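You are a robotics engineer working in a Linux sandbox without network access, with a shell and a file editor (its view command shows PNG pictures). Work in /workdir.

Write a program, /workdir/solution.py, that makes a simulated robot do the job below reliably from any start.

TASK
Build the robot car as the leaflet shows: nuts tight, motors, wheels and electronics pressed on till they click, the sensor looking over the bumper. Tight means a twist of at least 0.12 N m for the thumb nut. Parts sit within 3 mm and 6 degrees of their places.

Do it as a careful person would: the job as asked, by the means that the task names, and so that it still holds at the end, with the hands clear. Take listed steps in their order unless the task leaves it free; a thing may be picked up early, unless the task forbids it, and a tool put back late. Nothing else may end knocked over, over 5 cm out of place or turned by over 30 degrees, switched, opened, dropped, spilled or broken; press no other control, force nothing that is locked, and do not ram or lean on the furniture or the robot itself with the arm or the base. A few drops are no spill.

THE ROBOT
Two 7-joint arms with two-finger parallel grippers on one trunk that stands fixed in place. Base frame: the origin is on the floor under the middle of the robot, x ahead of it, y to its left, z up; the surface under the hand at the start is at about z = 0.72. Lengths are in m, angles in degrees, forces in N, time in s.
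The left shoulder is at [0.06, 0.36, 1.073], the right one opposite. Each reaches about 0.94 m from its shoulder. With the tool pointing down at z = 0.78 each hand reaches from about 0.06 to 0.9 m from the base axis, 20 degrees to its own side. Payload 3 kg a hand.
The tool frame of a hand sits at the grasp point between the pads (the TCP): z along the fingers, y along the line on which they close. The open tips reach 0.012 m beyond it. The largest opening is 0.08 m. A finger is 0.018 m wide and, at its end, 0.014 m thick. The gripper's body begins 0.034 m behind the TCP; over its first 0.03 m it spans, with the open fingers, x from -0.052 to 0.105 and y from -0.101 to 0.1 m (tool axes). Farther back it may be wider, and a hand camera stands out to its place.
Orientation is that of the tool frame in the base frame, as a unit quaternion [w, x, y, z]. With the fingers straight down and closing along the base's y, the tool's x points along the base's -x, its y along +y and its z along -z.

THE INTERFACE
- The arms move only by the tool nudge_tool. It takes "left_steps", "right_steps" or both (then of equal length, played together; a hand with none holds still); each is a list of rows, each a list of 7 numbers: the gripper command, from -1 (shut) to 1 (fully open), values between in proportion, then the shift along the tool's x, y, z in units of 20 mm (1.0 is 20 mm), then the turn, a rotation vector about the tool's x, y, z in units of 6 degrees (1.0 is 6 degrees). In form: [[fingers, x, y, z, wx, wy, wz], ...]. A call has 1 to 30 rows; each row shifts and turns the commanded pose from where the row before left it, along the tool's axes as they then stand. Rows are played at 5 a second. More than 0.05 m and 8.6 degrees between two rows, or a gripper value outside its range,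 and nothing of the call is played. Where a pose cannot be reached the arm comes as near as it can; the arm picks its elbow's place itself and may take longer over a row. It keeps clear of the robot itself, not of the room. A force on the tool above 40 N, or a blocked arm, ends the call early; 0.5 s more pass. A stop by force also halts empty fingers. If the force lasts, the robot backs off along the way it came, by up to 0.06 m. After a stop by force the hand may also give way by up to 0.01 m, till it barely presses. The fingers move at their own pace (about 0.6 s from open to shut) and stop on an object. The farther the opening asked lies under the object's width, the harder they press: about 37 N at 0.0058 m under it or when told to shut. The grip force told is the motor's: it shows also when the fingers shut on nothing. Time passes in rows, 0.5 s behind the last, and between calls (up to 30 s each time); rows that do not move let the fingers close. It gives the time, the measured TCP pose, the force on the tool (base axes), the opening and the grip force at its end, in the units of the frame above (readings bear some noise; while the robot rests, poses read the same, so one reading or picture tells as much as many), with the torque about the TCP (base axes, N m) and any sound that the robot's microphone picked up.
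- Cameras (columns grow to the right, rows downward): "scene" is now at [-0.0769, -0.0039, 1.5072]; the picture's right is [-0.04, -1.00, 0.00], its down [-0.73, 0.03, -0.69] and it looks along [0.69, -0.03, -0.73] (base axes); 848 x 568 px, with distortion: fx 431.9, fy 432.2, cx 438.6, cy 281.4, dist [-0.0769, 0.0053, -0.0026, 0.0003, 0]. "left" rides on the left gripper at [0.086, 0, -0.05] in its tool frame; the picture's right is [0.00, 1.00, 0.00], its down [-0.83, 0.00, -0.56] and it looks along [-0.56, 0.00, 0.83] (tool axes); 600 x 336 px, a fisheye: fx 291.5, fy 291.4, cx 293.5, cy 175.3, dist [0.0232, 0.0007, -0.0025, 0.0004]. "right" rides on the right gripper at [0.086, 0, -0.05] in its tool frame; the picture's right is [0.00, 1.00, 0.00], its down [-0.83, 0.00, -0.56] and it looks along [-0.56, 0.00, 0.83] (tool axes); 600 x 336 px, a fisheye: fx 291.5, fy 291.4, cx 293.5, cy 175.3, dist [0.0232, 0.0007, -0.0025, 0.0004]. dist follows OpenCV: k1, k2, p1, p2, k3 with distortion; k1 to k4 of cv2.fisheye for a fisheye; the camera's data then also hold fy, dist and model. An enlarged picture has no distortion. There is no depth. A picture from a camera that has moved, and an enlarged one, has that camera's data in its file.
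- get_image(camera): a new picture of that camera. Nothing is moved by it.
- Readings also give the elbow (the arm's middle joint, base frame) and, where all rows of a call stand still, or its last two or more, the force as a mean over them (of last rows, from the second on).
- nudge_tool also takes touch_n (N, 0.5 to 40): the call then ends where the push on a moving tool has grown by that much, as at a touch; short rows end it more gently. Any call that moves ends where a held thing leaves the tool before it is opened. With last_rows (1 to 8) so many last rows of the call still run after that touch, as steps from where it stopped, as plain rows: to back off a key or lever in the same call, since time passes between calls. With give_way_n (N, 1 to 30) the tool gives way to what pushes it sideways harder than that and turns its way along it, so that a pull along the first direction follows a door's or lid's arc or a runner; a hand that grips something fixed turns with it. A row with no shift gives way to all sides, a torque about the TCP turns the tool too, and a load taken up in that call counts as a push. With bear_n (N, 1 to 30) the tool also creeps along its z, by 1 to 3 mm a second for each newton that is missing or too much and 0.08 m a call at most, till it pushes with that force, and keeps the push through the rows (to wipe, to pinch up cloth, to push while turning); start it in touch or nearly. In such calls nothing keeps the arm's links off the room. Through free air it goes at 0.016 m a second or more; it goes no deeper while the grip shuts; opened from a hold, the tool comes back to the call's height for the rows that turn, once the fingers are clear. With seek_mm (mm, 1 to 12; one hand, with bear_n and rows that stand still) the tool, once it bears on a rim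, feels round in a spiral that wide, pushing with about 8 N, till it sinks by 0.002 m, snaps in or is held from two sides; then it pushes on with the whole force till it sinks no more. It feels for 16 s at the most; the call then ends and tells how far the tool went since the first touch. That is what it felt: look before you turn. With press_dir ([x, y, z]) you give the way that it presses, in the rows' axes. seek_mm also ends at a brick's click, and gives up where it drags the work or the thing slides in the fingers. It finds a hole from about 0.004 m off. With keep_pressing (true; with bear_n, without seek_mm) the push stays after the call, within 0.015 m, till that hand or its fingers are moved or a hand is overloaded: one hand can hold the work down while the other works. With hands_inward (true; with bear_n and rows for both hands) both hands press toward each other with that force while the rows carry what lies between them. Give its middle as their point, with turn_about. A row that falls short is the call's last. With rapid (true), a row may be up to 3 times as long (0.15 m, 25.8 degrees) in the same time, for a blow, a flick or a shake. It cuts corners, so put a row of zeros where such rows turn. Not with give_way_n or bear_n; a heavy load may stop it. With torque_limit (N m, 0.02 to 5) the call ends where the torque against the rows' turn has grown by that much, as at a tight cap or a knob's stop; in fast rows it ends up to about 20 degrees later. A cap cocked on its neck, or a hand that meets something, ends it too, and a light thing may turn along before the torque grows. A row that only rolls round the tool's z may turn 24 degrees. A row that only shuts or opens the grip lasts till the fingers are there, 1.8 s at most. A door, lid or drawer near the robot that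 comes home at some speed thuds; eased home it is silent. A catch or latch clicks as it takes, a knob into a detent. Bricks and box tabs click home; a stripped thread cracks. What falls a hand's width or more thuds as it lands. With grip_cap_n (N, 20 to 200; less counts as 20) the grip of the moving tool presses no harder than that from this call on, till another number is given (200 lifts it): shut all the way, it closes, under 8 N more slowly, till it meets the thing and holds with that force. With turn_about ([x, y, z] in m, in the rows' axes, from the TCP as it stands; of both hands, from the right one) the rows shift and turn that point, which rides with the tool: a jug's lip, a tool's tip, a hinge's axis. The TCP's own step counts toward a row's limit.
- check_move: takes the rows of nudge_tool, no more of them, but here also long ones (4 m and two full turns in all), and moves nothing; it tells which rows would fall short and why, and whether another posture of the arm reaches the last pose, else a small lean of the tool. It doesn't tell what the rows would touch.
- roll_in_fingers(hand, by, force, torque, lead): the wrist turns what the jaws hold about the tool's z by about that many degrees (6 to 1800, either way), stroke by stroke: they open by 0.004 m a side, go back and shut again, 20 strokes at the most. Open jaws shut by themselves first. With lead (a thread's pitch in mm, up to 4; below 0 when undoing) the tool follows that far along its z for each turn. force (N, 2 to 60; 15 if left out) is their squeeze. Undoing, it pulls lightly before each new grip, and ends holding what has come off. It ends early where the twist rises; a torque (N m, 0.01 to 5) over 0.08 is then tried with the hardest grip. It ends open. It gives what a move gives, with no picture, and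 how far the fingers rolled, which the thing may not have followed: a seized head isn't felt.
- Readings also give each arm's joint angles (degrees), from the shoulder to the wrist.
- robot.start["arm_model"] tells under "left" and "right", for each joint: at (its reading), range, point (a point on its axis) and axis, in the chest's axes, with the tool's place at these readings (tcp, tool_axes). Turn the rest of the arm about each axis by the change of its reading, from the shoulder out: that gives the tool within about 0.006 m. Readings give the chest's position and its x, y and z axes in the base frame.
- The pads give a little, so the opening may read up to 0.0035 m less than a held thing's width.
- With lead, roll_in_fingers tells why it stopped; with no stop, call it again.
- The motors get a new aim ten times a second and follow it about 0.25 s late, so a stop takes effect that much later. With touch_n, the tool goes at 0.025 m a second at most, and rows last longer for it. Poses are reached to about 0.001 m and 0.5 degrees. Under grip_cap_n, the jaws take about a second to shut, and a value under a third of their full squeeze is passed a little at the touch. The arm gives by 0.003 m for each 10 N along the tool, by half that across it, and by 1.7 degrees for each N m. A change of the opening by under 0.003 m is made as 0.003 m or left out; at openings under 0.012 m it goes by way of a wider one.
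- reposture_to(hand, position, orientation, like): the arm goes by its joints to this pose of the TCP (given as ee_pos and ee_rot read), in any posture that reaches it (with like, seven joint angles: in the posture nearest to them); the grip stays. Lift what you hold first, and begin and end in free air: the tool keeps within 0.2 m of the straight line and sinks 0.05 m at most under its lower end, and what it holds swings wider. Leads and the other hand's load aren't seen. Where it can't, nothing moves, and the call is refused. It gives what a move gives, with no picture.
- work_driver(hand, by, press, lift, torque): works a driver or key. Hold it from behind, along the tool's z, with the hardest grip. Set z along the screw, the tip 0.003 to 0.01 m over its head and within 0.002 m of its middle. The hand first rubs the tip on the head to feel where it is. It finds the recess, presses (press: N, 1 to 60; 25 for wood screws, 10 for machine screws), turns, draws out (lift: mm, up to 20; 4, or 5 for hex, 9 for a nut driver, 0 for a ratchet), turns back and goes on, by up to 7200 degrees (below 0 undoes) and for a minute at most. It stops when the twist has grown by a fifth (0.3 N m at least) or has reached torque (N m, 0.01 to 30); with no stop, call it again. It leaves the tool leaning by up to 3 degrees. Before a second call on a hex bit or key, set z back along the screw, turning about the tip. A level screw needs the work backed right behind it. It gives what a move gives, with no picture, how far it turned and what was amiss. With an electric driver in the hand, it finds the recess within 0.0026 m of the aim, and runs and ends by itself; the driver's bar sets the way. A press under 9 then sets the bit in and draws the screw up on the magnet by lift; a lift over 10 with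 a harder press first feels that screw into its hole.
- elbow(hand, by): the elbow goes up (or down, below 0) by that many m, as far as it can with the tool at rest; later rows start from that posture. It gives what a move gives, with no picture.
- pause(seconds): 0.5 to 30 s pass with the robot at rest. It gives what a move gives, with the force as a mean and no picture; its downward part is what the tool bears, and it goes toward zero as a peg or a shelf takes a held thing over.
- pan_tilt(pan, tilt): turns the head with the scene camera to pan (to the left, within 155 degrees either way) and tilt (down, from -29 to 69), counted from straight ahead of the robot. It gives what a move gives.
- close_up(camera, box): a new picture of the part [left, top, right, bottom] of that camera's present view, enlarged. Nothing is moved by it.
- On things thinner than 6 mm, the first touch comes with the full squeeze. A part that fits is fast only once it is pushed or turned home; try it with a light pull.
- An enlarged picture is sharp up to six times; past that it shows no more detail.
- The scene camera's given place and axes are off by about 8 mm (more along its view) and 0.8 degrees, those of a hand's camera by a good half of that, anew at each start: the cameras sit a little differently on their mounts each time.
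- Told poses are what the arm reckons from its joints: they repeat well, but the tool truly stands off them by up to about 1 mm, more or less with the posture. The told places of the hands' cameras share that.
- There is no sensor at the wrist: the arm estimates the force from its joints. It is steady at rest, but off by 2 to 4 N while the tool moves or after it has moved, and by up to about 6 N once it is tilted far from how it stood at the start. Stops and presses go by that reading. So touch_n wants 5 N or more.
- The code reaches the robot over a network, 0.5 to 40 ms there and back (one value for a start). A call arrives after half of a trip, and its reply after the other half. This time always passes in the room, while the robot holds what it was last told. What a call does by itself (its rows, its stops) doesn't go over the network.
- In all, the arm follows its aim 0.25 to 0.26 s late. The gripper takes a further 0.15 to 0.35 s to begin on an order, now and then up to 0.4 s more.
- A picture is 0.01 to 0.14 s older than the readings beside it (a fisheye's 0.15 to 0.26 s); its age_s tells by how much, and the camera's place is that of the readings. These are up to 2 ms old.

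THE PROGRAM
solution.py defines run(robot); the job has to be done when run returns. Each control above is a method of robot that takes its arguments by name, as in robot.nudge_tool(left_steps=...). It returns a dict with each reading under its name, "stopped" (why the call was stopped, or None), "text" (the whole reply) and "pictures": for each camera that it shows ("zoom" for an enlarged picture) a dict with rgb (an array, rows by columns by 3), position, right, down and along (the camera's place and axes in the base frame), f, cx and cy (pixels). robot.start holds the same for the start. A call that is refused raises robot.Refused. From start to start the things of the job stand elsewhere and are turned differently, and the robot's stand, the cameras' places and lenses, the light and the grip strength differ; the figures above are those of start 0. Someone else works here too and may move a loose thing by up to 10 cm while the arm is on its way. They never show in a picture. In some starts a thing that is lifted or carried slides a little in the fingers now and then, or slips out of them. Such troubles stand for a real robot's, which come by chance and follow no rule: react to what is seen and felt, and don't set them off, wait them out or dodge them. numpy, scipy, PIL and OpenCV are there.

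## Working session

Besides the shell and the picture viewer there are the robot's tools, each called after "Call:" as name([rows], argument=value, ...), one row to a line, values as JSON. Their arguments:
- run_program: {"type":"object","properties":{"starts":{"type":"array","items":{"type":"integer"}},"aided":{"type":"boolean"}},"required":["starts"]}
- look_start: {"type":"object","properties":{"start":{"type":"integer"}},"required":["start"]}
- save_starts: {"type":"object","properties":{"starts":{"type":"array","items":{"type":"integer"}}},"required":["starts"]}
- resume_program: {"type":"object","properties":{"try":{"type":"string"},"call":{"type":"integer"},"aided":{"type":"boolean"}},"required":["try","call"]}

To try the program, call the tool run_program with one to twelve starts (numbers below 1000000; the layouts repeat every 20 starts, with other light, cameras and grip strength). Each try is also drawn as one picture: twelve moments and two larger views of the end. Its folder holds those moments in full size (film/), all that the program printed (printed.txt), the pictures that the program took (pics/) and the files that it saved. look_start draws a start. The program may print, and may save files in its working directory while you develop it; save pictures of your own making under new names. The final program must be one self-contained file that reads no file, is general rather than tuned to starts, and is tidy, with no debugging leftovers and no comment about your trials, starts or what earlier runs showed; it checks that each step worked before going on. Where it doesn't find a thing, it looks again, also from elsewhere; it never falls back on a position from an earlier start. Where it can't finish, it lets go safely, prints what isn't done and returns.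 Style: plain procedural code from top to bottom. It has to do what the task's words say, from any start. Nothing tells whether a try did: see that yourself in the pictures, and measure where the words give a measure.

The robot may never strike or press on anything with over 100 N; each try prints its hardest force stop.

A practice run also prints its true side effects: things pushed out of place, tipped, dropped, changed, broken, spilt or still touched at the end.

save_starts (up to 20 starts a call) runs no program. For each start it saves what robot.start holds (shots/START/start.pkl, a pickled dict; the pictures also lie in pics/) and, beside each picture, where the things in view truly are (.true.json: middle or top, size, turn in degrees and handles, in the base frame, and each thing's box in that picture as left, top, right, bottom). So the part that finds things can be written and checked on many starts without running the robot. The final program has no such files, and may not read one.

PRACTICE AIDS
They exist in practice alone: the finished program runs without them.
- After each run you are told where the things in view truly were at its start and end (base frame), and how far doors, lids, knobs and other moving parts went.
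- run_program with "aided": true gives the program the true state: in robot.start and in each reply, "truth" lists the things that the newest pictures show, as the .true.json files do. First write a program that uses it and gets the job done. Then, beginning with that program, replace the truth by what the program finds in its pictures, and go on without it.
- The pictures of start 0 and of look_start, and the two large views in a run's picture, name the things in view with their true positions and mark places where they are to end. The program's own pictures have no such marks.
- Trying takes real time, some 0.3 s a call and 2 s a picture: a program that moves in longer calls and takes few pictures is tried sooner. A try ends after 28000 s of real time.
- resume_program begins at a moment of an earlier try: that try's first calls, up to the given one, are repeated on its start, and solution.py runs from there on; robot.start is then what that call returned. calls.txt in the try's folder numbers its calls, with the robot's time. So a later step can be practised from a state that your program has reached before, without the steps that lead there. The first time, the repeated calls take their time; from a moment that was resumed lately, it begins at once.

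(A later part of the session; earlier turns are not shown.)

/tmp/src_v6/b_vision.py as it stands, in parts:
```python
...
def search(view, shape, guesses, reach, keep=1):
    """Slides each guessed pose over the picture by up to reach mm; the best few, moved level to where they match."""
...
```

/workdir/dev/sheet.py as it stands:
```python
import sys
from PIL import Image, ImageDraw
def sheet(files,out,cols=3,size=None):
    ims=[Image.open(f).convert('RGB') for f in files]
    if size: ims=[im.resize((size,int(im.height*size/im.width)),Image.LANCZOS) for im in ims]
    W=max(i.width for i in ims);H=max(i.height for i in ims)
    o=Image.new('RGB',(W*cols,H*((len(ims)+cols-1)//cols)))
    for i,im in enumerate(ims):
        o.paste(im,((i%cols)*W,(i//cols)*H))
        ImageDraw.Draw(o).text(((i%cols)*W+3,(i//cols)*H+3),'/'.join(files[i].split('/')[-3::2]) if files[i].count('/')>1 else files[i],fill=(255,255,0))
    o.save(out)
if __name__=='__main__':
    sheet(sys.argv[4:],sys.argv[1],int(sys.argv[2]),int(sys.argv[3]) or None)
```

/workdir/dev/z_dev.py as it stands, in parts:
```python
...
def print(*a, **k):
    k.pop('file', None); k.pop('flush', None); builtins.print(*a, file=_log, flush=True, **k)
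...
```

```bash
cd /workdir; ls runs/045_start1033/pics/*zoom.png | sed 's/.*\///; s/_zoom.png//' | head -60 | tr '\n' ' '; sed -n 95,190p runs/045_start1033/calls.txt | awk '{printf "%s:%s:%s ", $1,$2,substr($4,1,3)}'
```

```text
005 008 010 013 015 018 020 023 027 030 032 035 038 040 043 051 052 053 056 058 061 063 068 071 083 085 089 091 094 096 101 104 116 118 122 124 126 129 135 138 149 151 155 157 159 161 165 168 179 181 184 186 189 191 194 196 208 210 212 215 95:225.6:nud 96:225.6:clo 97:231.1:nud 98:235.2:nud 99:235.2:clo 100:237.6:nud 101:237.6:clo 102:241.1:nud 103:241.1:clo 104:243.5:nud 105:243.6:clo 106:247.2:nud 107:248.3:nud 108:249.4:nud 109:250.6:nud 110:252.1:nud 111:252.1:clo 112:259.0:nud 113:259.0:clo 114:261.8:nud 115:264.3:nud 116:266.5:nud 117:268.6:nud 118:270.7:nud 119:272.8:nud 120:274.8:nud 121:276.7:nud 122:278.4:nud 123:278.5:clo 124:280.7:nud 125:280.8:clo 126:286.2:nud 127:290.1:nud 128:290.1:clo 129:292.4:nud 130:292.5:clo 131:296.0:nud 132:296.1:clo 133:298.2:nud 134:298.3:clo 135:301.9:nud 136:303.0:nud 137:304.5:nud 138:304.6:clo 139:311.2:nud 140:311.3:clo 141:314.2:nud 142:316.7:nud 143:318.8:nud 144:321.0:nud 145:323.1:nud 146:325.2:nud 147:327.2:nud 148:329.1:nud 149:330.8:nud 150:330.9:clo 151:333.4:nud 152:333.4:clo 153:339.0:nud 154:343.1:nud 155:343.2:clo 156:346.1:nud 157:346.1:clo 158:350.9:nud 159:350.9:clo 160:353.0:nud 161:353.0:clo 162:356.2:nud 163:357.7:nud 164:357.7:clo 165:364.8:nud 166:364.8:clo 167:367.0:nud 168:368.1:nud 169:369.2:nud 170:370.4:nud 171:371.5:nud 172:373.8:nud 173:375.9:nud 174:377.9:nud 175:379.8:nud 176:381.7:nud 177:381.8:clo 178:384.1:nud 179:384.1:clo 180:387.0:nud 181:387.1:clo 182:390.2:nud 183:390.2:clo 184:395.2:nud 185:395.3:clo 186:397.6:nud 187:397.6:clo 188:401.0:nud 189:402.4:nud 190:402.4:clo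 
```

```bash
cd /workdir; python - <<'E'
import re,glob,collections
n=collections.Counter(); rows=[]
for f in sorted(glob.glob('runs/0[2-4]*/log.txt')):
    if int(f[5:8])<24: continue
    step=None; took=''; prev=''
    for l in open(f):
        m=re.match(r'== state (\d+)',l)
        if m: step=int(m.group(1))
        if l.startswith('  took'): took=l.strip(); n[step]+=1
        if 'seek_mm' in l:
            try:
                a=re.search(r'\} \[(.*?)\]',prev).group(1).split()[:3]; b=re.search(r'\} \[(.*?)\]',l).group(1).split()[:3]
            except Exception: continue
            t=re.search(r'tilt (\S+)',took); s=re.search(r'stretch (\d+)',took)
            rows.append((step,f[5:-8],'tilt',t and t.group(1),'str',s and s.group(1),' '.join(a),'->',' '.join(b)))
        prev=l
print(sorted(n.items()))
for r in sorted(rows,key=lambda r:r[:2]): print(*r)
E
python dev/sheet.py /tmp/s.png 4 450 $(for n in 122 124 135 138 149 151 155 157 168 179 181 184; do echo runs/045_start1033/pics/${n}_zoom.png; done)
```

```text
[(0, 46), (1, 21), (2, 21), (3, 19), (4, 20), (5, 17), (6, 20), (7, 19), (8, 21), (9, 21), (10, 21), (11, 16), (12, 17), (13, 17), (14, 14), (15, 19), (16, 18), (17, 20), (18, 15)]
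2 039_start78 tilt 0 str 531 0.12 9.8 0.2 -> -8.18 0.42 4.9
8 043_start1016 tilt 0 str 542 0.19 -0.02 28.9 -> -0.41 -0.2 0.1
11 037_start77 tilt 0 str 650 0.07 0.3 6.99 -> -0.67 0.1 6.99
11 037_start77 tilt 0 str 650 -0.11 0.25 6.88 -> -0.89 0.28 6.88
11 037_start77 tilt 0 str 650 -0.27 0.19 7.27 -> -0.34 1.56 6.57
15 027_start64 tilt None str 326 0.57 -0.72 7.04 -> -2.26 -0.26 2.33
15 027_start70 tilt None str 569 -0.59 0.42 5.92 -> -0.63 -0.96 2.24
15 039_start73 tilt 0 str 445 0.82 0.15 8.32 -> -2.14 -0.09 2.62
15 042_start1000 tilt 0 str 481 0.87 0.03 7.62 -> -2.33 -0.22 2.02
15 042_start1005 tilt 0 str 432 0.98 -0.72 8.36 -> -2.21 -0.45 2.76
15 042_start1016 tilt 0 str 648 -0.78 0.28 7.18 -> -2.36 -0.32 3.18
15 044_start1002 tilt 0 str 375 0.87 -0.28 7.41 -> -1.33 -0.48 2.01
```

View /tmp/s.png

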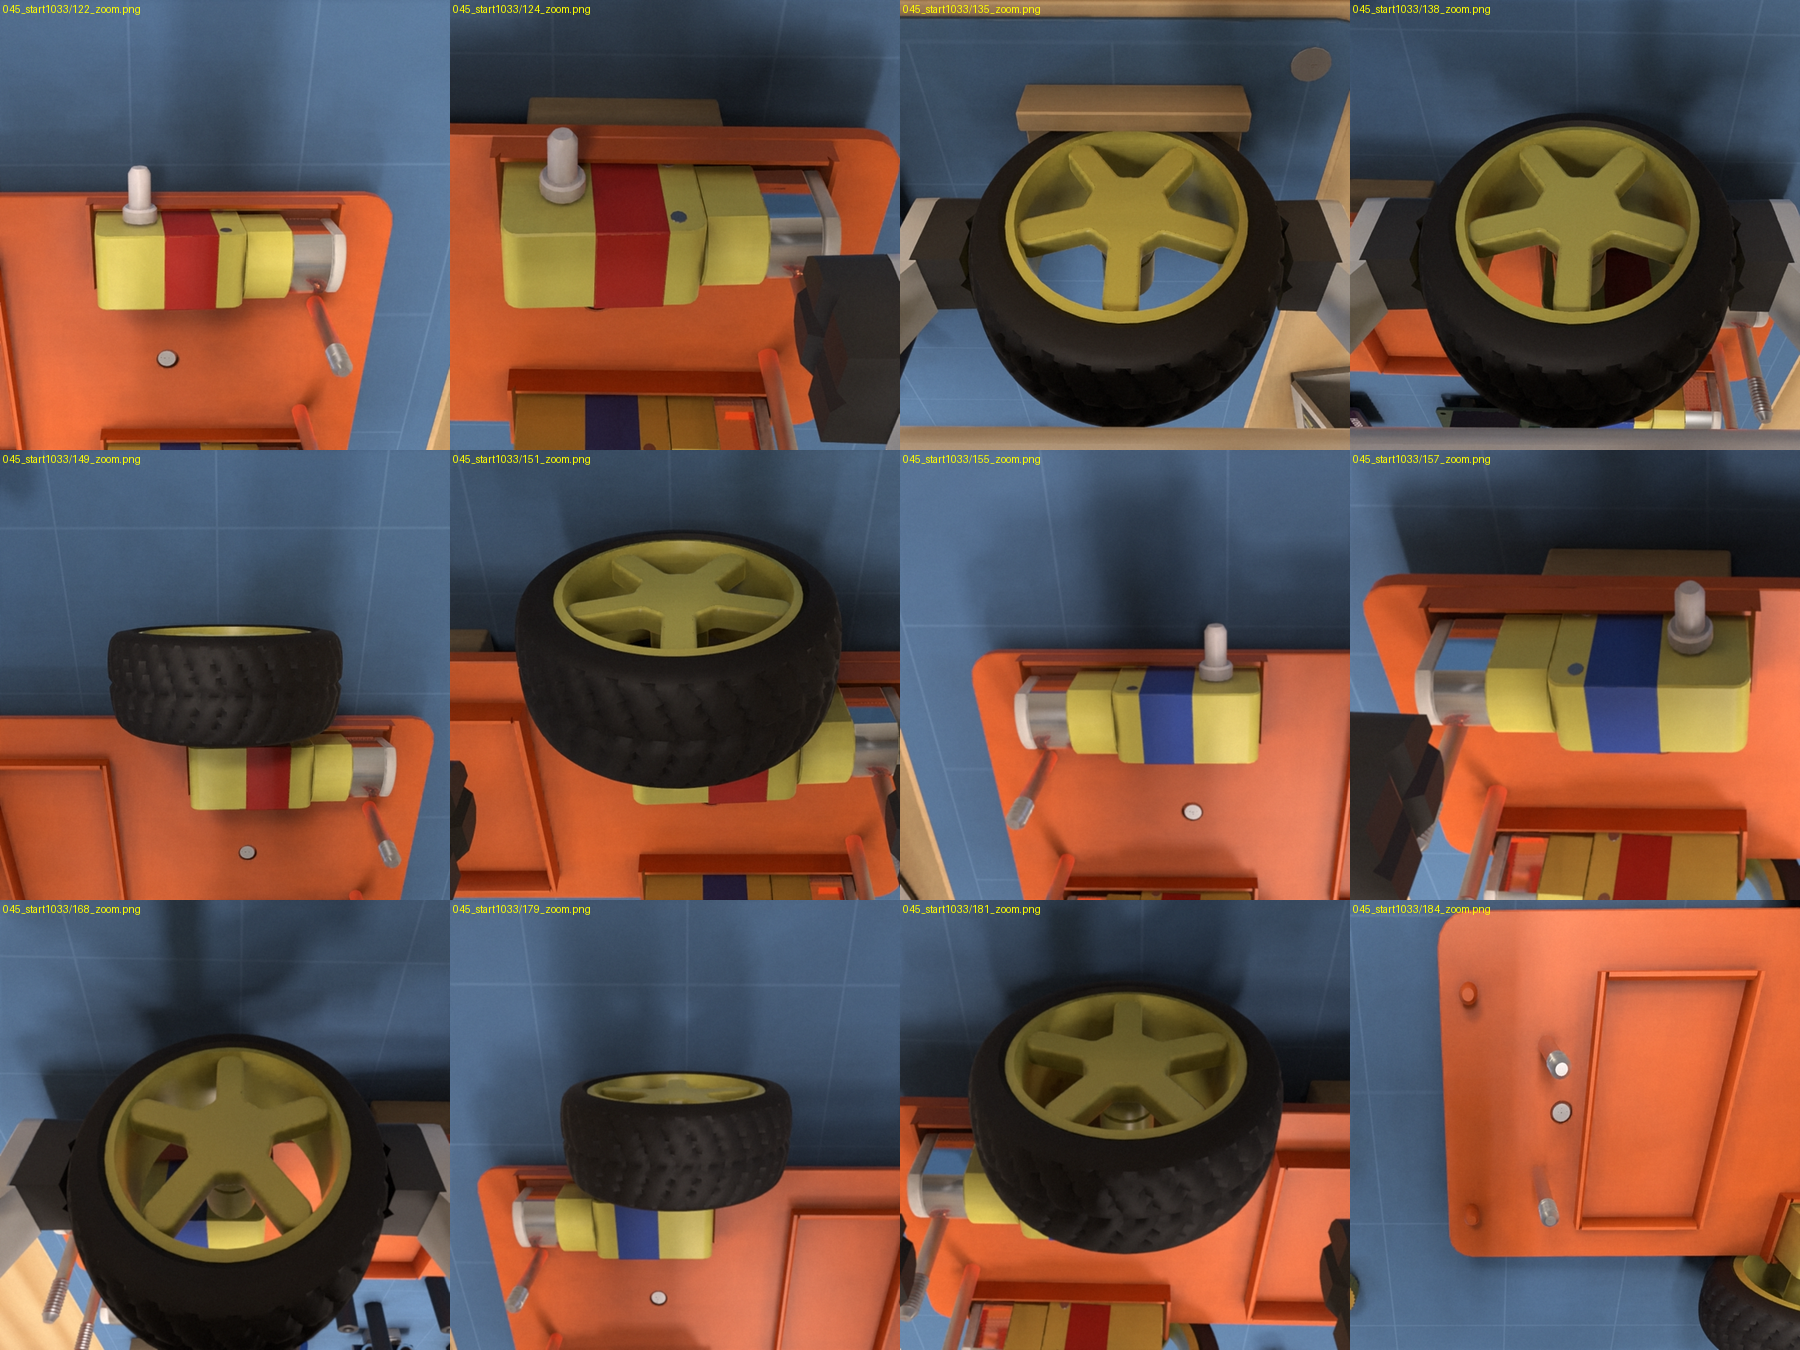

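```bash
cd /workdir; awk '/== state 8/,/== state 9/' runs/043_start1016/log.txt | cut -c1-330; echo; grep -h -A1 "held spacer" runs/04[234]*/log.txt runs/03[5-9]*/log.txt | grep "touch_n': 8" | cut -c1-140 | awk '{$1="";$2="";$3="";$4="";print}' | sort -k3 | cut -c1-110 | head -70; cat dev/tp.py
```

```text
== state 8 at call 89 t=196.7
  measure chassis [-0.52  0.01  0.18 -0.22  0.08  0.34] [0.67, 0.69]
  measure spacer [-0.02  0.43  0.28 -0.43 -0.22  0.  ] [0.74, 0.84]
   #98 nudge {'touch_n': 9} [-98.38 130.45  -3.2 ] F[ 0.3 -0.2  1.5] M[0.14, -0.08, -0.19] w22.3 g0.1 
  held spacer [ 0.04 -0.25 -0.57 -0.41  0.8   0.02] [0.64] w11.5 
  took spacer right facing 75 tilt 0 at [ 0.  0. 24.] stretch 542
  held spacer [-0.51  0.11 -0.04 -0.08 -0.38  0.02] [0.7] w11.5 
   #106 nudge {'touch_n': 8} [ 0.39 -0.02 35.   -0.11 -0.14  0.21] F[ 0.5 -0.8  1.2] M[0.09, 0.09, -0.06] w11.5 g35.1 stopped in row 6: touch
   #107 nudge {'bear_n': 5} [ 0.19 -0.02 28.9  -0.11 -0.14  0.21] F[-0.  -1.2  2.1] M[0.24, -0.03, 0.06] w11.5 g35.0 
   #108 nudge {'bear_n': 8, 'seek_mm': 4} [-0.41 -0.2   0.1   0.18 -0.64  0.47] F[-0.8 -1.4  6.7] M[0.15, -0.05, -0.03] w11.5 g35.3 the right tool went since the first touch: [-0.0013, -0.0007, 0.0001] | stopped in row 8: it sank and bears again, or is held from two sides; the commanded pose is now the measured one
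  measure spacer [-0.78 -0.4   0.17 -0.53  0.21 -0.  ] [0.81, 0.72]
== state 9 at call 114 t=242.7

    [ 0.27 -0.02 -0.32 0.34 -0.02 -0.12] F[0.1 0.4 1.6] M[-0.07, -0.12, 0.17] w11.6 g34.9
    [ 0.39 -0.02 35. -0.11 -0.14 0.21] F[ 0.5 -0.8 1.2] M[0.09, 0.09, -0.06] w11.5 g35.1 stopped in row 6: tou
    [-0.05 0.07 -0.08 0.05 0.08 -0.14] F[-2.2 1.9 4. ] M[-0.13, 0.08, 0.25] w11.5 g34.3
    [ 0.52 -0.08 0.64 0.25 0.02 0.1 ] F[-2.7 1.8 5.3] M[-0.15, -0.21, 0.05] w11.6 g34.6
    [ 0.29 -0.12 0.09 -0.29 -0.35 -0.08] F[ 0.4 -1.2 3.8] M[-0.06, -0.07, 0.02] w11.5 g34.8
    [ 0.13 -0.16 -0.21 0.02 0. -0.08] F[0. 0.2 1.2] M[-0.05, -0.05, 0.31] w11.5 g37.1 stopped in row 23: touch
    [ 1.02 -0.17 0.33 -0.08 0.15 -0.12] F[-3.4 -1.2 4.4] M[0.02, -0.18, 0.23] w11.3 g42.7
    [-0.22 0.06 -0.18 0.08 0.26 -0.16] F[-2. 0.2 5. ] M[0.06, -0.26, 0.03] w11.2 g36.6
    [ 0.35 -0.19 -0.22 0.24 0.17 -0.02] F[-1. -1.2 4.2] M[0.02, -0.01, -0.06] w11.6 g34.7
    [-0.02 -0.05 -0.2 0.11 0.07 -0.13] F[-1.6 -1.2 3.1] M[0.06, -0.24, 0.13] w11.5 g30.3
    [ 0.13 -0.22 -0.21 -0.14 0.01 0.15] F[-0. -1. 2.8] M[-0.02, 0.02, 0.05] w11.5 g30.7
    [ 0.84 -0.24 0. -0.1 0.2 -0.25] F[-0.4 -0.6 4. ] M[-0.08, 0.12, -0.05] w11.5 g29.1
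    [ 0.14 -0.25 0.38 0.02 -0.02 -0.09] F[-1.4 -1.7 4.2] M[0.16, -0.2, 0.15] w11.5 g35.5
    [ 0.04 -0.26 0.07 -0.16 -0.21 0.02] F[-0.7 -1.4 2.3] M[0.1, -0.2, -0.12] w11.5 g35.3 stopped in row 23: to
    [ 0.39 -0.26 0.83 -0.01 0. -0.25] F[-0.1 -0.1 0.9] M[-0.1, -0.09, 0.01] w11.5 g37.2 stopped in row 23: tou
    [ 0.06 -0.28 -0.16 -0.31 0.08 -0.24] F[-1.7 0. 3. ] M[-0.09, -0.12, 0.22] w11.6 g43.4
    [ 0.63 -0.28 0.3 -0.23 0.15 -0.25] F[-0.7 -2.6 4.6] M[0.35, -0.02, -0.03] w11.5 g34.7
    [ 0.76 -0.32 0.73 0.01 -0.03 0.11] F[ 0.2 -1.2 6. ] M[0.08, 0.34, 0.08] w11.5 g28.6
    [-1.24 -0.12 -0.34 -0.16 0.1 0.34] F[-0.7 -0.1 2.4] M[0.06, 0.09, -0.07] w11.6 g35.6
    [ 0.19 -0.38 -0.14 0.01 -0.12 0.02] F[-1.9 -0.2 4.7] M[-0.03, -0.22, -0.05] w11.5 g34.7
    [ 0.55 -0.4 0.33 -0.12 -0.05 0.05] F[-1.6 0.1 3.3] M[0.05, -0.07, 0.01] w11.6 g34.9
    [ 0.51 -0.42 -0.31 -0.03 -0.1 -0.05] F[-0.7 1.2 4.6] M[-0.25, -0.22, 0.36] w11.5 g37.1
    [ 0.16 -0.45 0.48 -0.09 -0.16 0.19] F[-1.5 0.5 3.3] M[0.13, 0.03, -0.08] w11.6 g43.4
    [-0.52 0.03 -0.46 0.1 0.15 0.16] F[0.1 0.3 3.2] M[-0.04, -0.2, 0.24] w11.6 g37.2
    [ 0.21 -0.53 0.8 -0.27 0.03 0.2 ] F[-1.8 2.1 2.8] M[-0.05, 0.05, 0.37] w11.5 g33.8
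    [-0.93 1.06 -0.59 -0.09 -0.08 -0.07] F[ 0.4 -1. 3.7] M[0.2, -0.05, 0.02] w11.5 g35.2
    [ 0.65 -0.63 0.4 -0.19 0.04 -0. ] F[-0.7 1.7 3.6] M[-0.09, 0.04, 0.11] w11.6 g35.1
    [ 0.25 -1.26 0.42 -0.06 -0.22 0.08] F[-1.9 2.2 5.1] M[-0.07, 0.05, 0.2] w11.5 g34.4
    [ 0.38 0.02 0.62 -0.02 -0.11 0.08] F[-2.4 -0.2 4.8] M[0.03, 0.01, 0.02] w11.6 g34.8
    [ 0.54 0.05 -0.49 -0.04 -0.19 0.13] F[-1.9 0.1 0.8] M[0.09, -0.09, 0.0] w11.6 g35.3
    [-0.14 -0.17 0.14 -0.35 -0.46 -0.08] F[ 0.5 1.5 -0.4] M[-0.2, -0.08, 0.21] w11.5 g33.6 stopped in row 23: 
    [ 0.71 0.15 -0.13 -0.01 0.06 0.21] F[-2.4 1.7 6. ] M[-0.13, -0.02, 0.24] w11.6 g37.1
    [-0.06 -0.13 0.18 0.01 -0.12 0.06] F[-1.8 -0.9 3.1] M[0.08, -0.2, -0.03] w11.5 g34.8
    [-0.21 0.02 0.22 -0.01 0.25 0.17] F[0.3 1.4 3.9] M[-0.2, 0.09, 0.09] w11.5 g30.1
    [ 0. 0.26 0.39 0.16 -0.15 0.19] F[-0.4 0.1 5.3] M[-0.26, 0.18, -0.05] w11.5 g28.7
    [0.21 0.06 0.3 0.09 0.14 0.24] F[-1.1 -0.1 3.7] M[0.06, -0.05, -0.01] w11.6 g42.9
    [ 0.4 0.33 0.29 -0.2 -0.2 -0.01] F[-1.5 -0.2 5.1] M[0.12, 0.13, -0.08] w11.6 g35.1
    [-0.2 0.16 0.37 0.01 -0.04 -0.09] F[-0.8 0.7 3.1] M[-0.19, -0.06, 0.04] w11.6 g34.8
    [0.08 0.49 0.37 0.08 0.03 0.09] F[-0.2 0.6 5.2] M[0.0, -0.06, 0.32] w11.6 g36.6
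    [ 0.38 0.38 -0.38 0.24 0.04 0.07] F[-1.3 -1.1 3.5] M[0.08, -0.09, 0.16] w11.6 g35.1
    [-0.21 -0.19 0.45 -0.1 -0.06 -0.06] F[-0. -0.4 6.3] M[0.02, 0.2, 0.02] w11.5 g29.5
    [ 0.26 0.45 0.1 0.12 -0.09 -0.2 ] F[-2.5 -0.2 3.1] M[0.0, -0.07, 0.0] w11.6 g35.4
    [ 0.3 0.57 0.49 0.16 -0.25 0.25] F[-0.1 0.9 2. ] M[-0.21, -0.22, 0.25] w11.5 g37.3 stopped in row 23: to
    [-0. -0.45 0.65 -0.03 0.27 -0.12] F[-0.4 1.2 2.2] M[-0.21, -0.2, 0.02] w11.8 g27.9 stopped in row 23: tou
    [ 0.5 1. -0.28 -0.14 0.14 0.17] F[-0.8 0.3 1.8] M[-0.19, -0.02, -0.03] w11.8 g29.8
    [-0.19 -0.19 1.02 -0.17 0.19 -0.16] F[-1. 1.3 2.8] M[-0.15, 0.13, 0.2] w11.5 g33.8
exec(open('/workdir/dev/tv.py').read())
now['shoulder']={'left':np.array([60,360,1073.]),'right':np.array([60,-360,1073.])}
LAY=[(531,-60)]*3+[(531,40)]+[(581,-10)]*3+[(581,-160),(631,-60)]+[(631,-110)]*3+[(631,-10),(681,-60),(681,40),(681,-10),(681,-160)]+[(731,-110)]*3
def nm(r):
    h,g,w,goal=r; tilt=np.degrees(np.arcsin(g[2,0])); return f"{h[0]}{np.degrees(np.arctan2(-g[0,1],g[1,1])):.0f}"+(f"/{tilt:.0f}" if abs(tilt)>1 else '')
def setup(c):
    C=frame((*c,768)); now['failed grips']=[]; now['mat']=C@frame((-24.5,0,-28))
    now['things']=[dict(kind='chassis',pose=C,on=None,fast=True)]+[dict(kind=k,pose=p,on=None,fast=False) for k,p in kit(C[:3,3])]
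    now['holders']=[(SHAPES[PARTS[t['kind']]['holder']],t['pose']) for t in now['things'] if 'holder' in PARTS[t['kind']]]
def upto(k):
    for i,(kind,hk,seat) in enumerate(STEPS):
        host=next(t for t in now['things'] if t['kind']==hk)
        th=min(loose(kind),key=lambda t:norm((pose_of(t)-pose_of(host)@seat)[:3,3]))
        if i==k: return th,pose_of(host)@seat
        th.update(on=host,pose=seat,fast=True)
def route(th,goal):
    s=''
    for _ in range(5):
        r=plan(th,th['pose'],goal)
        if r: return s+nm(r)
        try: h,g,w,spot=plan_relay(th,goal)
        except Trouble: return s+'NONE'
        sp=upright(th['kind'],spot); P=apply(spot,SHAPES[th['kind']]['points'])
        s+=f"RELAY({h[0]} lean{lean_of(th['pose']):.0f}>{lean_of(sp):.0f} tool{180-lean_of(th['pose']@g):.0f}>{180-lean_of(spot@g):.0f} fall{P[:,2].min()-mat_height():.0f} at{v6(inv(CAR())@spot)[:2].round().astype(int)}) "
        if lean_of(sp)<25 or 65<lean_of(sp)<115: ax=np.cross(sp[:3,2],UP); sp=stepped(sp,np.r_[0,0,0,ax/(norm(ax)+1e-9)*(lean_of(sp)-90*(lean_of(sp)>45))])
        th['pose']=lifted(sp,mat_height()-apply(sp,SHAPES[th['kind']]['points'])[:,2].min())
    return s+'LOOP'
if __name__=='__main__':
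  for c in sorted(set(LAY)):
    t0=time.time(); s=str(c)
    for k in range(19):
        setup(c); th,goal=upto(k); s+=f" {th['kind'][:3]}:"+route(th,goal)
    print(s,f'{time.time()-t0:.0f}s',flush=True)
```

```bash
cd /workdir; wc -l src/*; cat src/f_handle.py
```

```text
  303 src/a_shapes.py
   61 src/a_zparts.py
  203 src/b_vision.py
  227 src/c_robot.py
  422 src/d_find.py
  250 src/e_plan.py
  223 src/f_handle.py
   74 src/g_run.py
 1763 total


# ---------------------------------------------------------------- measuring with a hand's camera

def measure(hand, thing, grip, within=200):
    """Looks at the thing from two places over the tool's pose 'grip' (in the thing's axes) and gives its pose. Only
    what lies within that distance of the tool is pictured."""
    shape, pose = SHAPES[thing["kind"]], pose_of(thing)
    spread = (5, 5, 1.5, 0.3, 0.3, 0.01 if PARTS[thing["kind"]]["period"] == 1 else 4)
    focus = shape["points"][norm(shape["points"][:, :2] - grip[:2, 3], axis=1) < within]
    places = [aloft(pose @ grip @ frame((x, y, -100))) for x, y in ((-45, 0), (0, 60), (0, -60), (0, 0))]
    travel(hand, next((place for place in places if reachable(hand, place)), aloft(pose @ grip)))
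    first = look(hand, apply(pose, focus), thing, 20)
    starts = search(first, shape, [stepped(pose, (0, 0, 0, 0, 0, a)) for a in (-4, 0, 4)], 20, 2) + [pose]
    match, seen = best_fit([first], shape, pose, spread, starts)
    if match > 0.25:
        cross(hand, backed(seen @ grip, 42))
        views = [first, look(hand, apply(seen, focus), thing)]
        match, seen = best_fit(views, shape, pose, spread, search(views[1], shape, [seen], 5) + [seen, pose])
        if match > 0.3 and min(agreement(view, shape, seen) for view in views) > 0.18:
            return seen
    raise Trouble(f"the {thing['kind']} is not where it was")


def measure_held(hand, thing):
    """Corrects where the thing sits in the fingers. False if it should show there and does not."""
    shape, pose = SHAPES[thing["kind"]], pose_of(thing)
    view = look(hand, apply(pose, shape["points"]), thing)
    if len(visible_edges(view, shape, pose)[0]) < 0.3 * len(visible_edges(dict(view, blockers=[]), shape, pose)[0]):
        return True
    to_tool = inv(now["tool"][hand])
    view["eye"] = to_tool @ view["eye"]
    view["blockers"] = [(other, to_tool @ where, grow) for other, where, grow in view["blockers"]]
    held = fit([view], shape, thing["pose"], (0.5, 0.5, 0.3, 0.5, 1, 0.5), 1.5)
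    guesses = [stepped(thing["pose"], (0, 0, z, 0, lean, 0)) for z in range(-3, 10, 2) for lean in range(-12, 13, 3)]
    match, slid = locate(view, shape, guesses, (2, 0.5, 2, 0.5, 3, 0.5), 6, 4)
    doubt = 0.04 + 0.01 * norm(step_between(held, slid)[:3])
    best = slid if match > max(agreement(view, shape, held) + doubt, 0.3) else held
    if agreement(view, shape, best) < 0.2:
        return False
    thing["pose"] = best
    return True


# ---------------------------------------------------------------- taking a part and putting it on

def take(hand, thing, grip, width):
    """Closes the fingers on the part and draws it out from under whatever hangs over it."""
    now["opening"][hand] = min(width + 10, 80)
    thing["pose"] = measure(hand, thing, grip)
    goal = thing["pose"] @ grip
    stopped = move(hand, goal, pace=10, touch_n=9)["stopped"]
    if stopped or norm((goal - now["tool"][hand])[:3, 3]) > 4 or not settle(hand, goal):
        now["failed grips"].append(goal)
        raise Trouble(f"the fingers did not get round the {thing['kind']}")
    set_opening(hand, 0)
    off = step_between(inv(grip), inv(now["tool"][hand]) @ thing["pose"])
    thing.update(on=hand, pose=stepped(inv(grip), off * (1, 0, 1, 0, 1, 0)), width=now["width"][hand])
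    if abs(thing["width"] - width + 1) > 3 or not measure_held(hand, thing):
        let_go(hand, thing)
        now["failed grips"].append(goal)
        raise Trouble(f"the fingers did not close well on the {thing['kind']}")
    shift = way_out(thing)
    if shift is not None:
        move(hand, frame(shift + UP) @ goal, pace=3, touch_n=6)


def let_go(hand, thing):
    thing.update(on=None, pose=pose_of(thing))
    set_opening(hand, thing["width"] + 6)


def put_down(hand, thing, spot):
    carry(hand, thing, lifted(spot, 12))
    measure_held(hand, thing)
    move(hand, spot @ inv(thing["pose"]), pace=2, touch_n=6)
    let_go(hand, thing)
    thing["pose"] = spot
    withdraw(hand)


def enter(hand, thing, seat, way):
    """Leads the part into its place with a light push, and feels round if it stops on the rim. True if it went in.
    A wheel is not felt in, since that could lift the car."""
    part = PARTS[thing["kind"]]
    move(hand, frame(way * (part["lead"] + 5)) @ now["tool"][hand], pace=2, touch_n=8)
    for options in [{}] + [dict(seek_mm=4)] * (thing["kind"] != "wheel"):
        press(hand, way, 8 if options else 5, **options)
        miss = (seat - pose_of(thing))[:3, 3]
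        deep = miss @ way < part["rests"] + min((part["lead"] - part["rests"]) / 2, 2.5)
        if "snap" in now["heard"] or (deep and norm(np.cross(miss, way)) < 4):
            return True
    return False


def click_home(hand, way):
    """Presses harder and harder till the click is heard, then eases off."""
    for force in (16, 20, 23, 26, 30, 30):
        if "snap" not in now["heard"]:
            press(hand, way, force)
    press(hand, way, 5)
    return "snap" in now["heard"]


def insert(hand, thing, seat):
    """Brings the held part onto its seat. After a miss it aims a little to one side."""
    part = PARTS[thing["kind"]]
    way = -seat[:3, 1 if thing["kind"] == "wheel" else 2]
    ready, sides = frame(-way * (part["lead"] + 3)) @ seat, (seat[:3, 0], np.cross(way, seat[:3, 0]))
    carry(hand, thing, lifted(ready, 12))
    for aside in [np.zeros(3)] + [side * distance for distance in (1.2, -1.2) for side in sides]:
        if not measure_held(hand, thing):
            raise Trouble(f"the {thing['kind']} has shifted in the fingers")
        aim = frame(aside) @ ready @ inv(thing["pose"])
        move(hand, aim, pace=6)
        settle(hand, aim)
        now["heard"] = ""
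        if enter(hand, thing, seat, way) and (not part.get("clicks") or click_home(hand, way)):
            return
        back = frame(way * ((aim - now["tool"][hand])[:3, 3] @ way)) @ now["tool"][hand]
        move(hand, back, lifted(aim, 12), pace=3)
    raise Trouble(f"the {thing['kind']} did not go home")


def holds_twist(hand, start, opening):
    """Turns the nut slowly with the hardest grip. True if that ends at the twist that counts as tight."""
    settle(hand, start)
    play(hand, [roll(opening, 5)] * 2 + [row(0)])
    stopped = play(hand, [roll(0, 4)] * 10, torque_limit=TIGHT)["stopped"]
    set_opening(hand, opening)
    return "torque" in str(stopped)


def screw_down(hand, nut, seat, grip):
    """Starts the nut that the hand holds on its stud, runs it down stroke by stroke and tightens it."""
    light, free = nut["width"] - 3, nut["width"] + 6
    stroke = [row(light)] + [roll(light, SWING / 1.5)] * 3 + [row(free)] + [roll(free, -SWING / 1.5)] * 3
    for _ in range(3):
        move(hand, seat @ about("z", -SWING) @ inv(seat) @ now["tool"][hand], rest=0, bear_n=5)
        let_go(hand, nut)
        for height in np.arange(PARTS["nut"]["rests"], -3, -3 * 2 * SWING / 360 * PITCH):
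            start = lifted(seat, max(height, 0) + 0.5) @ about("z", SWING) @ grip
            if height < 0 and holds_twist(hand, start, free) and holds_twist(hand, start, free):
                return
            settle(hand, start)
            play(hand, stroke * 3)
        settle(hand, lifted(seat, 3) @ grip)
        set_opening(hand, 0)
        if now["width"][hand] < light:
            raise Trouble("the nut has come off its stud")
    set_opening(hand, free)
    raise Defeat("a nut does not get tight")


def roll_over(hand, tool):
    """Tips the bar between the fingers, at that pose of the tool, onto its next face: one pad pushes it on and up."""
    set_opening(hand, 26)
    start, *arc = [frame(tool[:3, 1] * ahead + UP * up) @ tool for ahead, up in ((2, 5), (5, 6), (12, 12), (24, 14))]
    go(hand, start, pace=10)
    move(hand, *arc, pace=1.5)
    withdraw(hand)


def shove(thing):
    """Pushes the part along the mat into the open, and gives where it should then be."""
    hand, tool, shift = plan_shove(thing)
    now["opening"][hand] = 0
    now["failed grips"].append(tool)
    travel(hand, backed(tool, 42))
    if not move(hand, tool, pace=10, touch_n=8)["stopped"]:
        move(hand, frame(shift) @ tool, pace=5, touch_n=8)
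    gone = (now["tool"][hand] - tool)[:3, 3] * (1, 1, 0)
    withdraw(hand)
    return frame(gone) @ thing["pose"]


def relay(thing, goal):
    """Moves a part that cannot be mounted as it lies to a better place on the mat, and stands it up if it can."""
    kind, fallen, route = thing["kind"], lean_of(thing["pose"]) > 8, plan_relay(thing, goal)
    if route:
        hand, grip, width, spot = route
        take(hand, thing, grip, width)
        put_down(hand, thing, spot)
        if needs_rolling(kind, spot):
            roll_over(hand, spot @ grip)
    else:
        thing["pose"] = shove(thing)
    if fallen or not route:
        forget([thing])
        pose = inspect(kind, apply(thing["pose"], SHAPES[kind]["middle"]))
        if pose is None:
            raise Trouble(f"the {kind} did not stay where it was put")
        thing["pose"] = pose
        now["things"].append(thing)


def mount_part(thing, host, seat):
    """Takes the part, puts it on its seat on the host and looks whether it is there."""
    kind, goal = thing["kind"], pose_of(host) @ seat
    for _ in range(5):
        route = plan(thing, thing["pose"], goal)
        if route:
            break
        relay(thing, goal)
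    else:
        raise Trouble(f"the {kind} does not stand up")
    hand, grip, width, goal = route
    seat = inv(pose_of(host)) @ goal
    seen = measure(hand, host, seat @ grip, 70)
    if host["on"] is None:
        host["pose"] = levelled(seen, host["pose"][2, 3])
    take(hand, thing, grip, width)
    insert(hand, thing, seen @ seat)
    if kind == "nut":
        screw_down(hand, thing, seen @ seat, grip)
    else:
        let_go(hand, thing)
    thing.update(on=host, pose=seat, fast=kind == "nut" or "clicks" in PARTS[kind])
    withdraw(hand)
    miss = step_between(seen @ seat, measure(hand, thing, grip))
    if norm(miss[:2]) > 2.5 or abs(miss[2]) > 3.5 or norm(miss[3:]) > 5:
        raise Trouble(f"the {kind} looks to be {norm(miss[:3]):.1f} mm and {norm(miss[3:]):.1f} degrees off its seat")
    thing["fast"] = True
```

```bash
cd /workdir; cat src/g_run.py; cat src/a_zparts.py
```

```text
# ---------------------------------------------------------------- the job

def begin(robot):
    start, cameras = robot.start, HANDS + ("scene",)
    now.update(robot=robot, tool={}, width={}, joints={}, parked={}, opening={hand: 80.0 for hand in HANDS}, heard="",
               things=[], holders=[], mount={camera: np.eye(4) for camera in cameras}, wide=dict(start["pictures"]),
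               head=start["head pan, tilt"], mat=frame(UP * (TABLE + MAT_OVER_TABLE)))
    remember(start)
    now["lens"] = {hand: inv(now["tool"][hand]) @ camera_pose(now["wide"][hand]) for hand in HANDS}
    now["shoulder"] = {hand: 1000 * np.add(start["chest position"], start["arm_model"][hand]["point"][0])
                       for hand in HANDS}


def clear_hands():
    """Puts down what the hands still hold and takes them away."""
    for hand in HANDS:
        thing = held_by(hand)
        if thing is not None:
            end = frame(-UP * SHAPES[thing["kind"]]["points"][:, 2].min())
            spot = next(free_spots(hand, thing, inv(thing["pose"]), thing["width"], lifted(end, 1)), None)
            if spot is None:
                raise Defeat(f"there is no room to put the {thing['kind']} down")
            put_down(hand, thing, spot)
        elif aloft(now["tool"][hand])[2, 3] > now["tool"][hand][2, 3] + 42:
            withdraw(hand)
    park_both()


def survey():
    """Calibrates the cameras and finds the parts."""
    for _ in range(3):
        try:
            calibrate()
            return find_parts()
        except Trouble as trouble:
            print(f"{trouble}; looking again")
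    raise Defeat("the kit was not made out")


def do_step(kind, host_kind, seat):
    """One step of the leaflet. After a trouble the part is looked for again and the step begins anew."""
    host, thing = next(thing for thing in now["things"] if thing["kind"] == host_kind), None
    now["failed grips"] = []
    for attempt in range(8):
        try:
            if attempt or not loose(kind):
                clear_hands()
                follow_car()
                find_again(kind, thing)
            thing = min(loose(kind), key=lambda thing: norm((pose_of(thing) - pose_of(host) @ seat)[:3, 3]))
            return mount_part(thing, host, seat)
        except Trouble as trouble:
            print(f"{kind}: {trouble}")
            if thing is not None and thing["fast"]:
                return None
    raise Defeat(f"the {kind} could not be mounted")


def run(robot):
    begin(robot)
    steps = list(STEPS)
    try:
        survey()
        while steps:
            do_step(*steps[0])
            steps.pop(0)
    except (Trouble, Defeat, robot.Refused) as reason:
        print(f"Stopped: {reason}. Not done: {', '.join(kind for kind, _, _ in steps)}.")
    try:
        clear_hands()
    except (Trouble, Defeat, robot.Refused) as reason:
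        print(f"The hands may not be clear: {reason}.")


# ---------------------------------------------------------------- the kit

def across(width, tip, x=0.0):
    """Grips that close along the part's y, as (x of the pads, height of the fingertips, facing, width)."""
    return [(x, tip, facing, width) for facing in (0, 180)]


def along(width, tip, x=0.0):
    return [(x, tip, facing, width) for facing in (90, -90)]


def all_round(width, tip):
    return [(0.0, tip, facing, width) for facing in range(0, 360, 15)]


# colour, share: the colour that covers at least that share of the part in a picture; band: a colour that must show
# too; also: one that may. period: the turn about the upright after which it looks the same. stands: the height of its
# origin over the mat. lead: how far it goes from where it first meets the car to its seat. rests: how far short of the
# seat it stays under a light push. clicks: it is pressed from there till it clicks. holder: what it waits in or on.
MOTOR = dict(colour="yellow", share=0.25, period=360, stands=0, lead=5.6, rests=1.5, clicks=True,
             grips=along(61.2, 7) + across(18.9, 7) + across(18.9, 14, -5))
PARTS = {
    "chassis": dict(colour="red", also="blue", period=360),  # the colours of its marks
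    "deck": dict(colour="white", share=0.5, period=360, stands=0, lead=11.4, rests=0, grips=across(56, 1.2)),
    "wheel": dict(colour="black", also="yellow", share=0.5, period=180, stands=33, lead=10, rests=1.5, clicks=True,
                  grips=along(66, -7), holder="cradle"),
    "battery": dict(colour="blue", share=0.3, period=180, stands=0, lead=5.5, rests=0,
                    grips=along(37.4, 7) + across(67.8, 7)),
    "board": dict(colour="green", also="black", share=0.2, period=360, stands=7.4, lead=5, rests=1.5, clicks=True,
                  grips=across(48, -0.5) + across(47.5, 2), holder="block"),
    "shield": dict(colour="purple", also="black", share=0.08, period=360, stands=0, lead=5.5, rests=1.3, clicks=True,
                   grips=across(45.4, 10.8)),
    "bumper": dict(colour="black", share=0.6, period=180, stands=0, lead=8.8, rests=0, grips=along(13, 2.5)),
    "red motor": dict(MOTOR, band="red"),
    "blue motor": dict(MOTOR, band="blue"),
    "servo": dict(colour="blue", share=0.4, period=360, stands=0, lead=6.6, rests=1.5, clicks=True,
                  grips=across(12, 9) + along(31.6, 12.8)),
    "sensor": dict(colour="white", also="blue", share=0.1, period=360, stands=0, lead=5, rests=1.2, clicks=True,
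                   grips=across(46.8, 12, 2)),
    "spacer": dict(colour="black", share=0.6, period=1, stands=0, lead=STUD_TOP, rests=0, grips=all_round(12.2, 12),
                   holder="peg"),
    "nut": dict(colour="brass", share=0.25, period=1, stands=0, lead=8.6, rests=6, grips=all_round(17.7, 3)),
}
COUNT = {"wheel": 2, "spacer": 4, "nut": 4}

PITCH = 0.8
TIGHT = 0.22  # N m; well over the twist asked for, since the arm only estimates it
SWING = 30  # the fingers keep off the deck's rails and pocket within this turn either way from a nut's seat

# The leaflet's steps: the part, what it goes on, and its seat there.
STEPS = [
    ("red motor", "chassis", frame((47.75, 38, 0))), ("blue motor", "chassis", frame((47.75, -38, 0))),
    ("wheel", "red motor", frame((-19.5, 25.6, 11.1))), ("wheel", "blue motor", frame((-19.5, -25.6, 11.1), UP * 180)),
    ("bumper", "chassis", frame((-88, 0, 0))), ("battery", "chassis", frame((-31.85, 0, 0))),
    *[("spacer", "chassis", frame((x, y, 0))) for x, y in STUDS], ("deck", "chassis", frame((6, 0, 26))),
    *[("nut", "chassis", frame((x, y, 29.4), UP * -3)) for x, y in STUDS],
    ("servo", "deck", frame((-35.5, 0, 3.4))), ("board", "deck", frame((26, 0, 12.25))),
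    ("shield", "board", frame((0, 0, 4.55))), ("sensor", "servo", frame((-5.5, 0, 26))),
]
```

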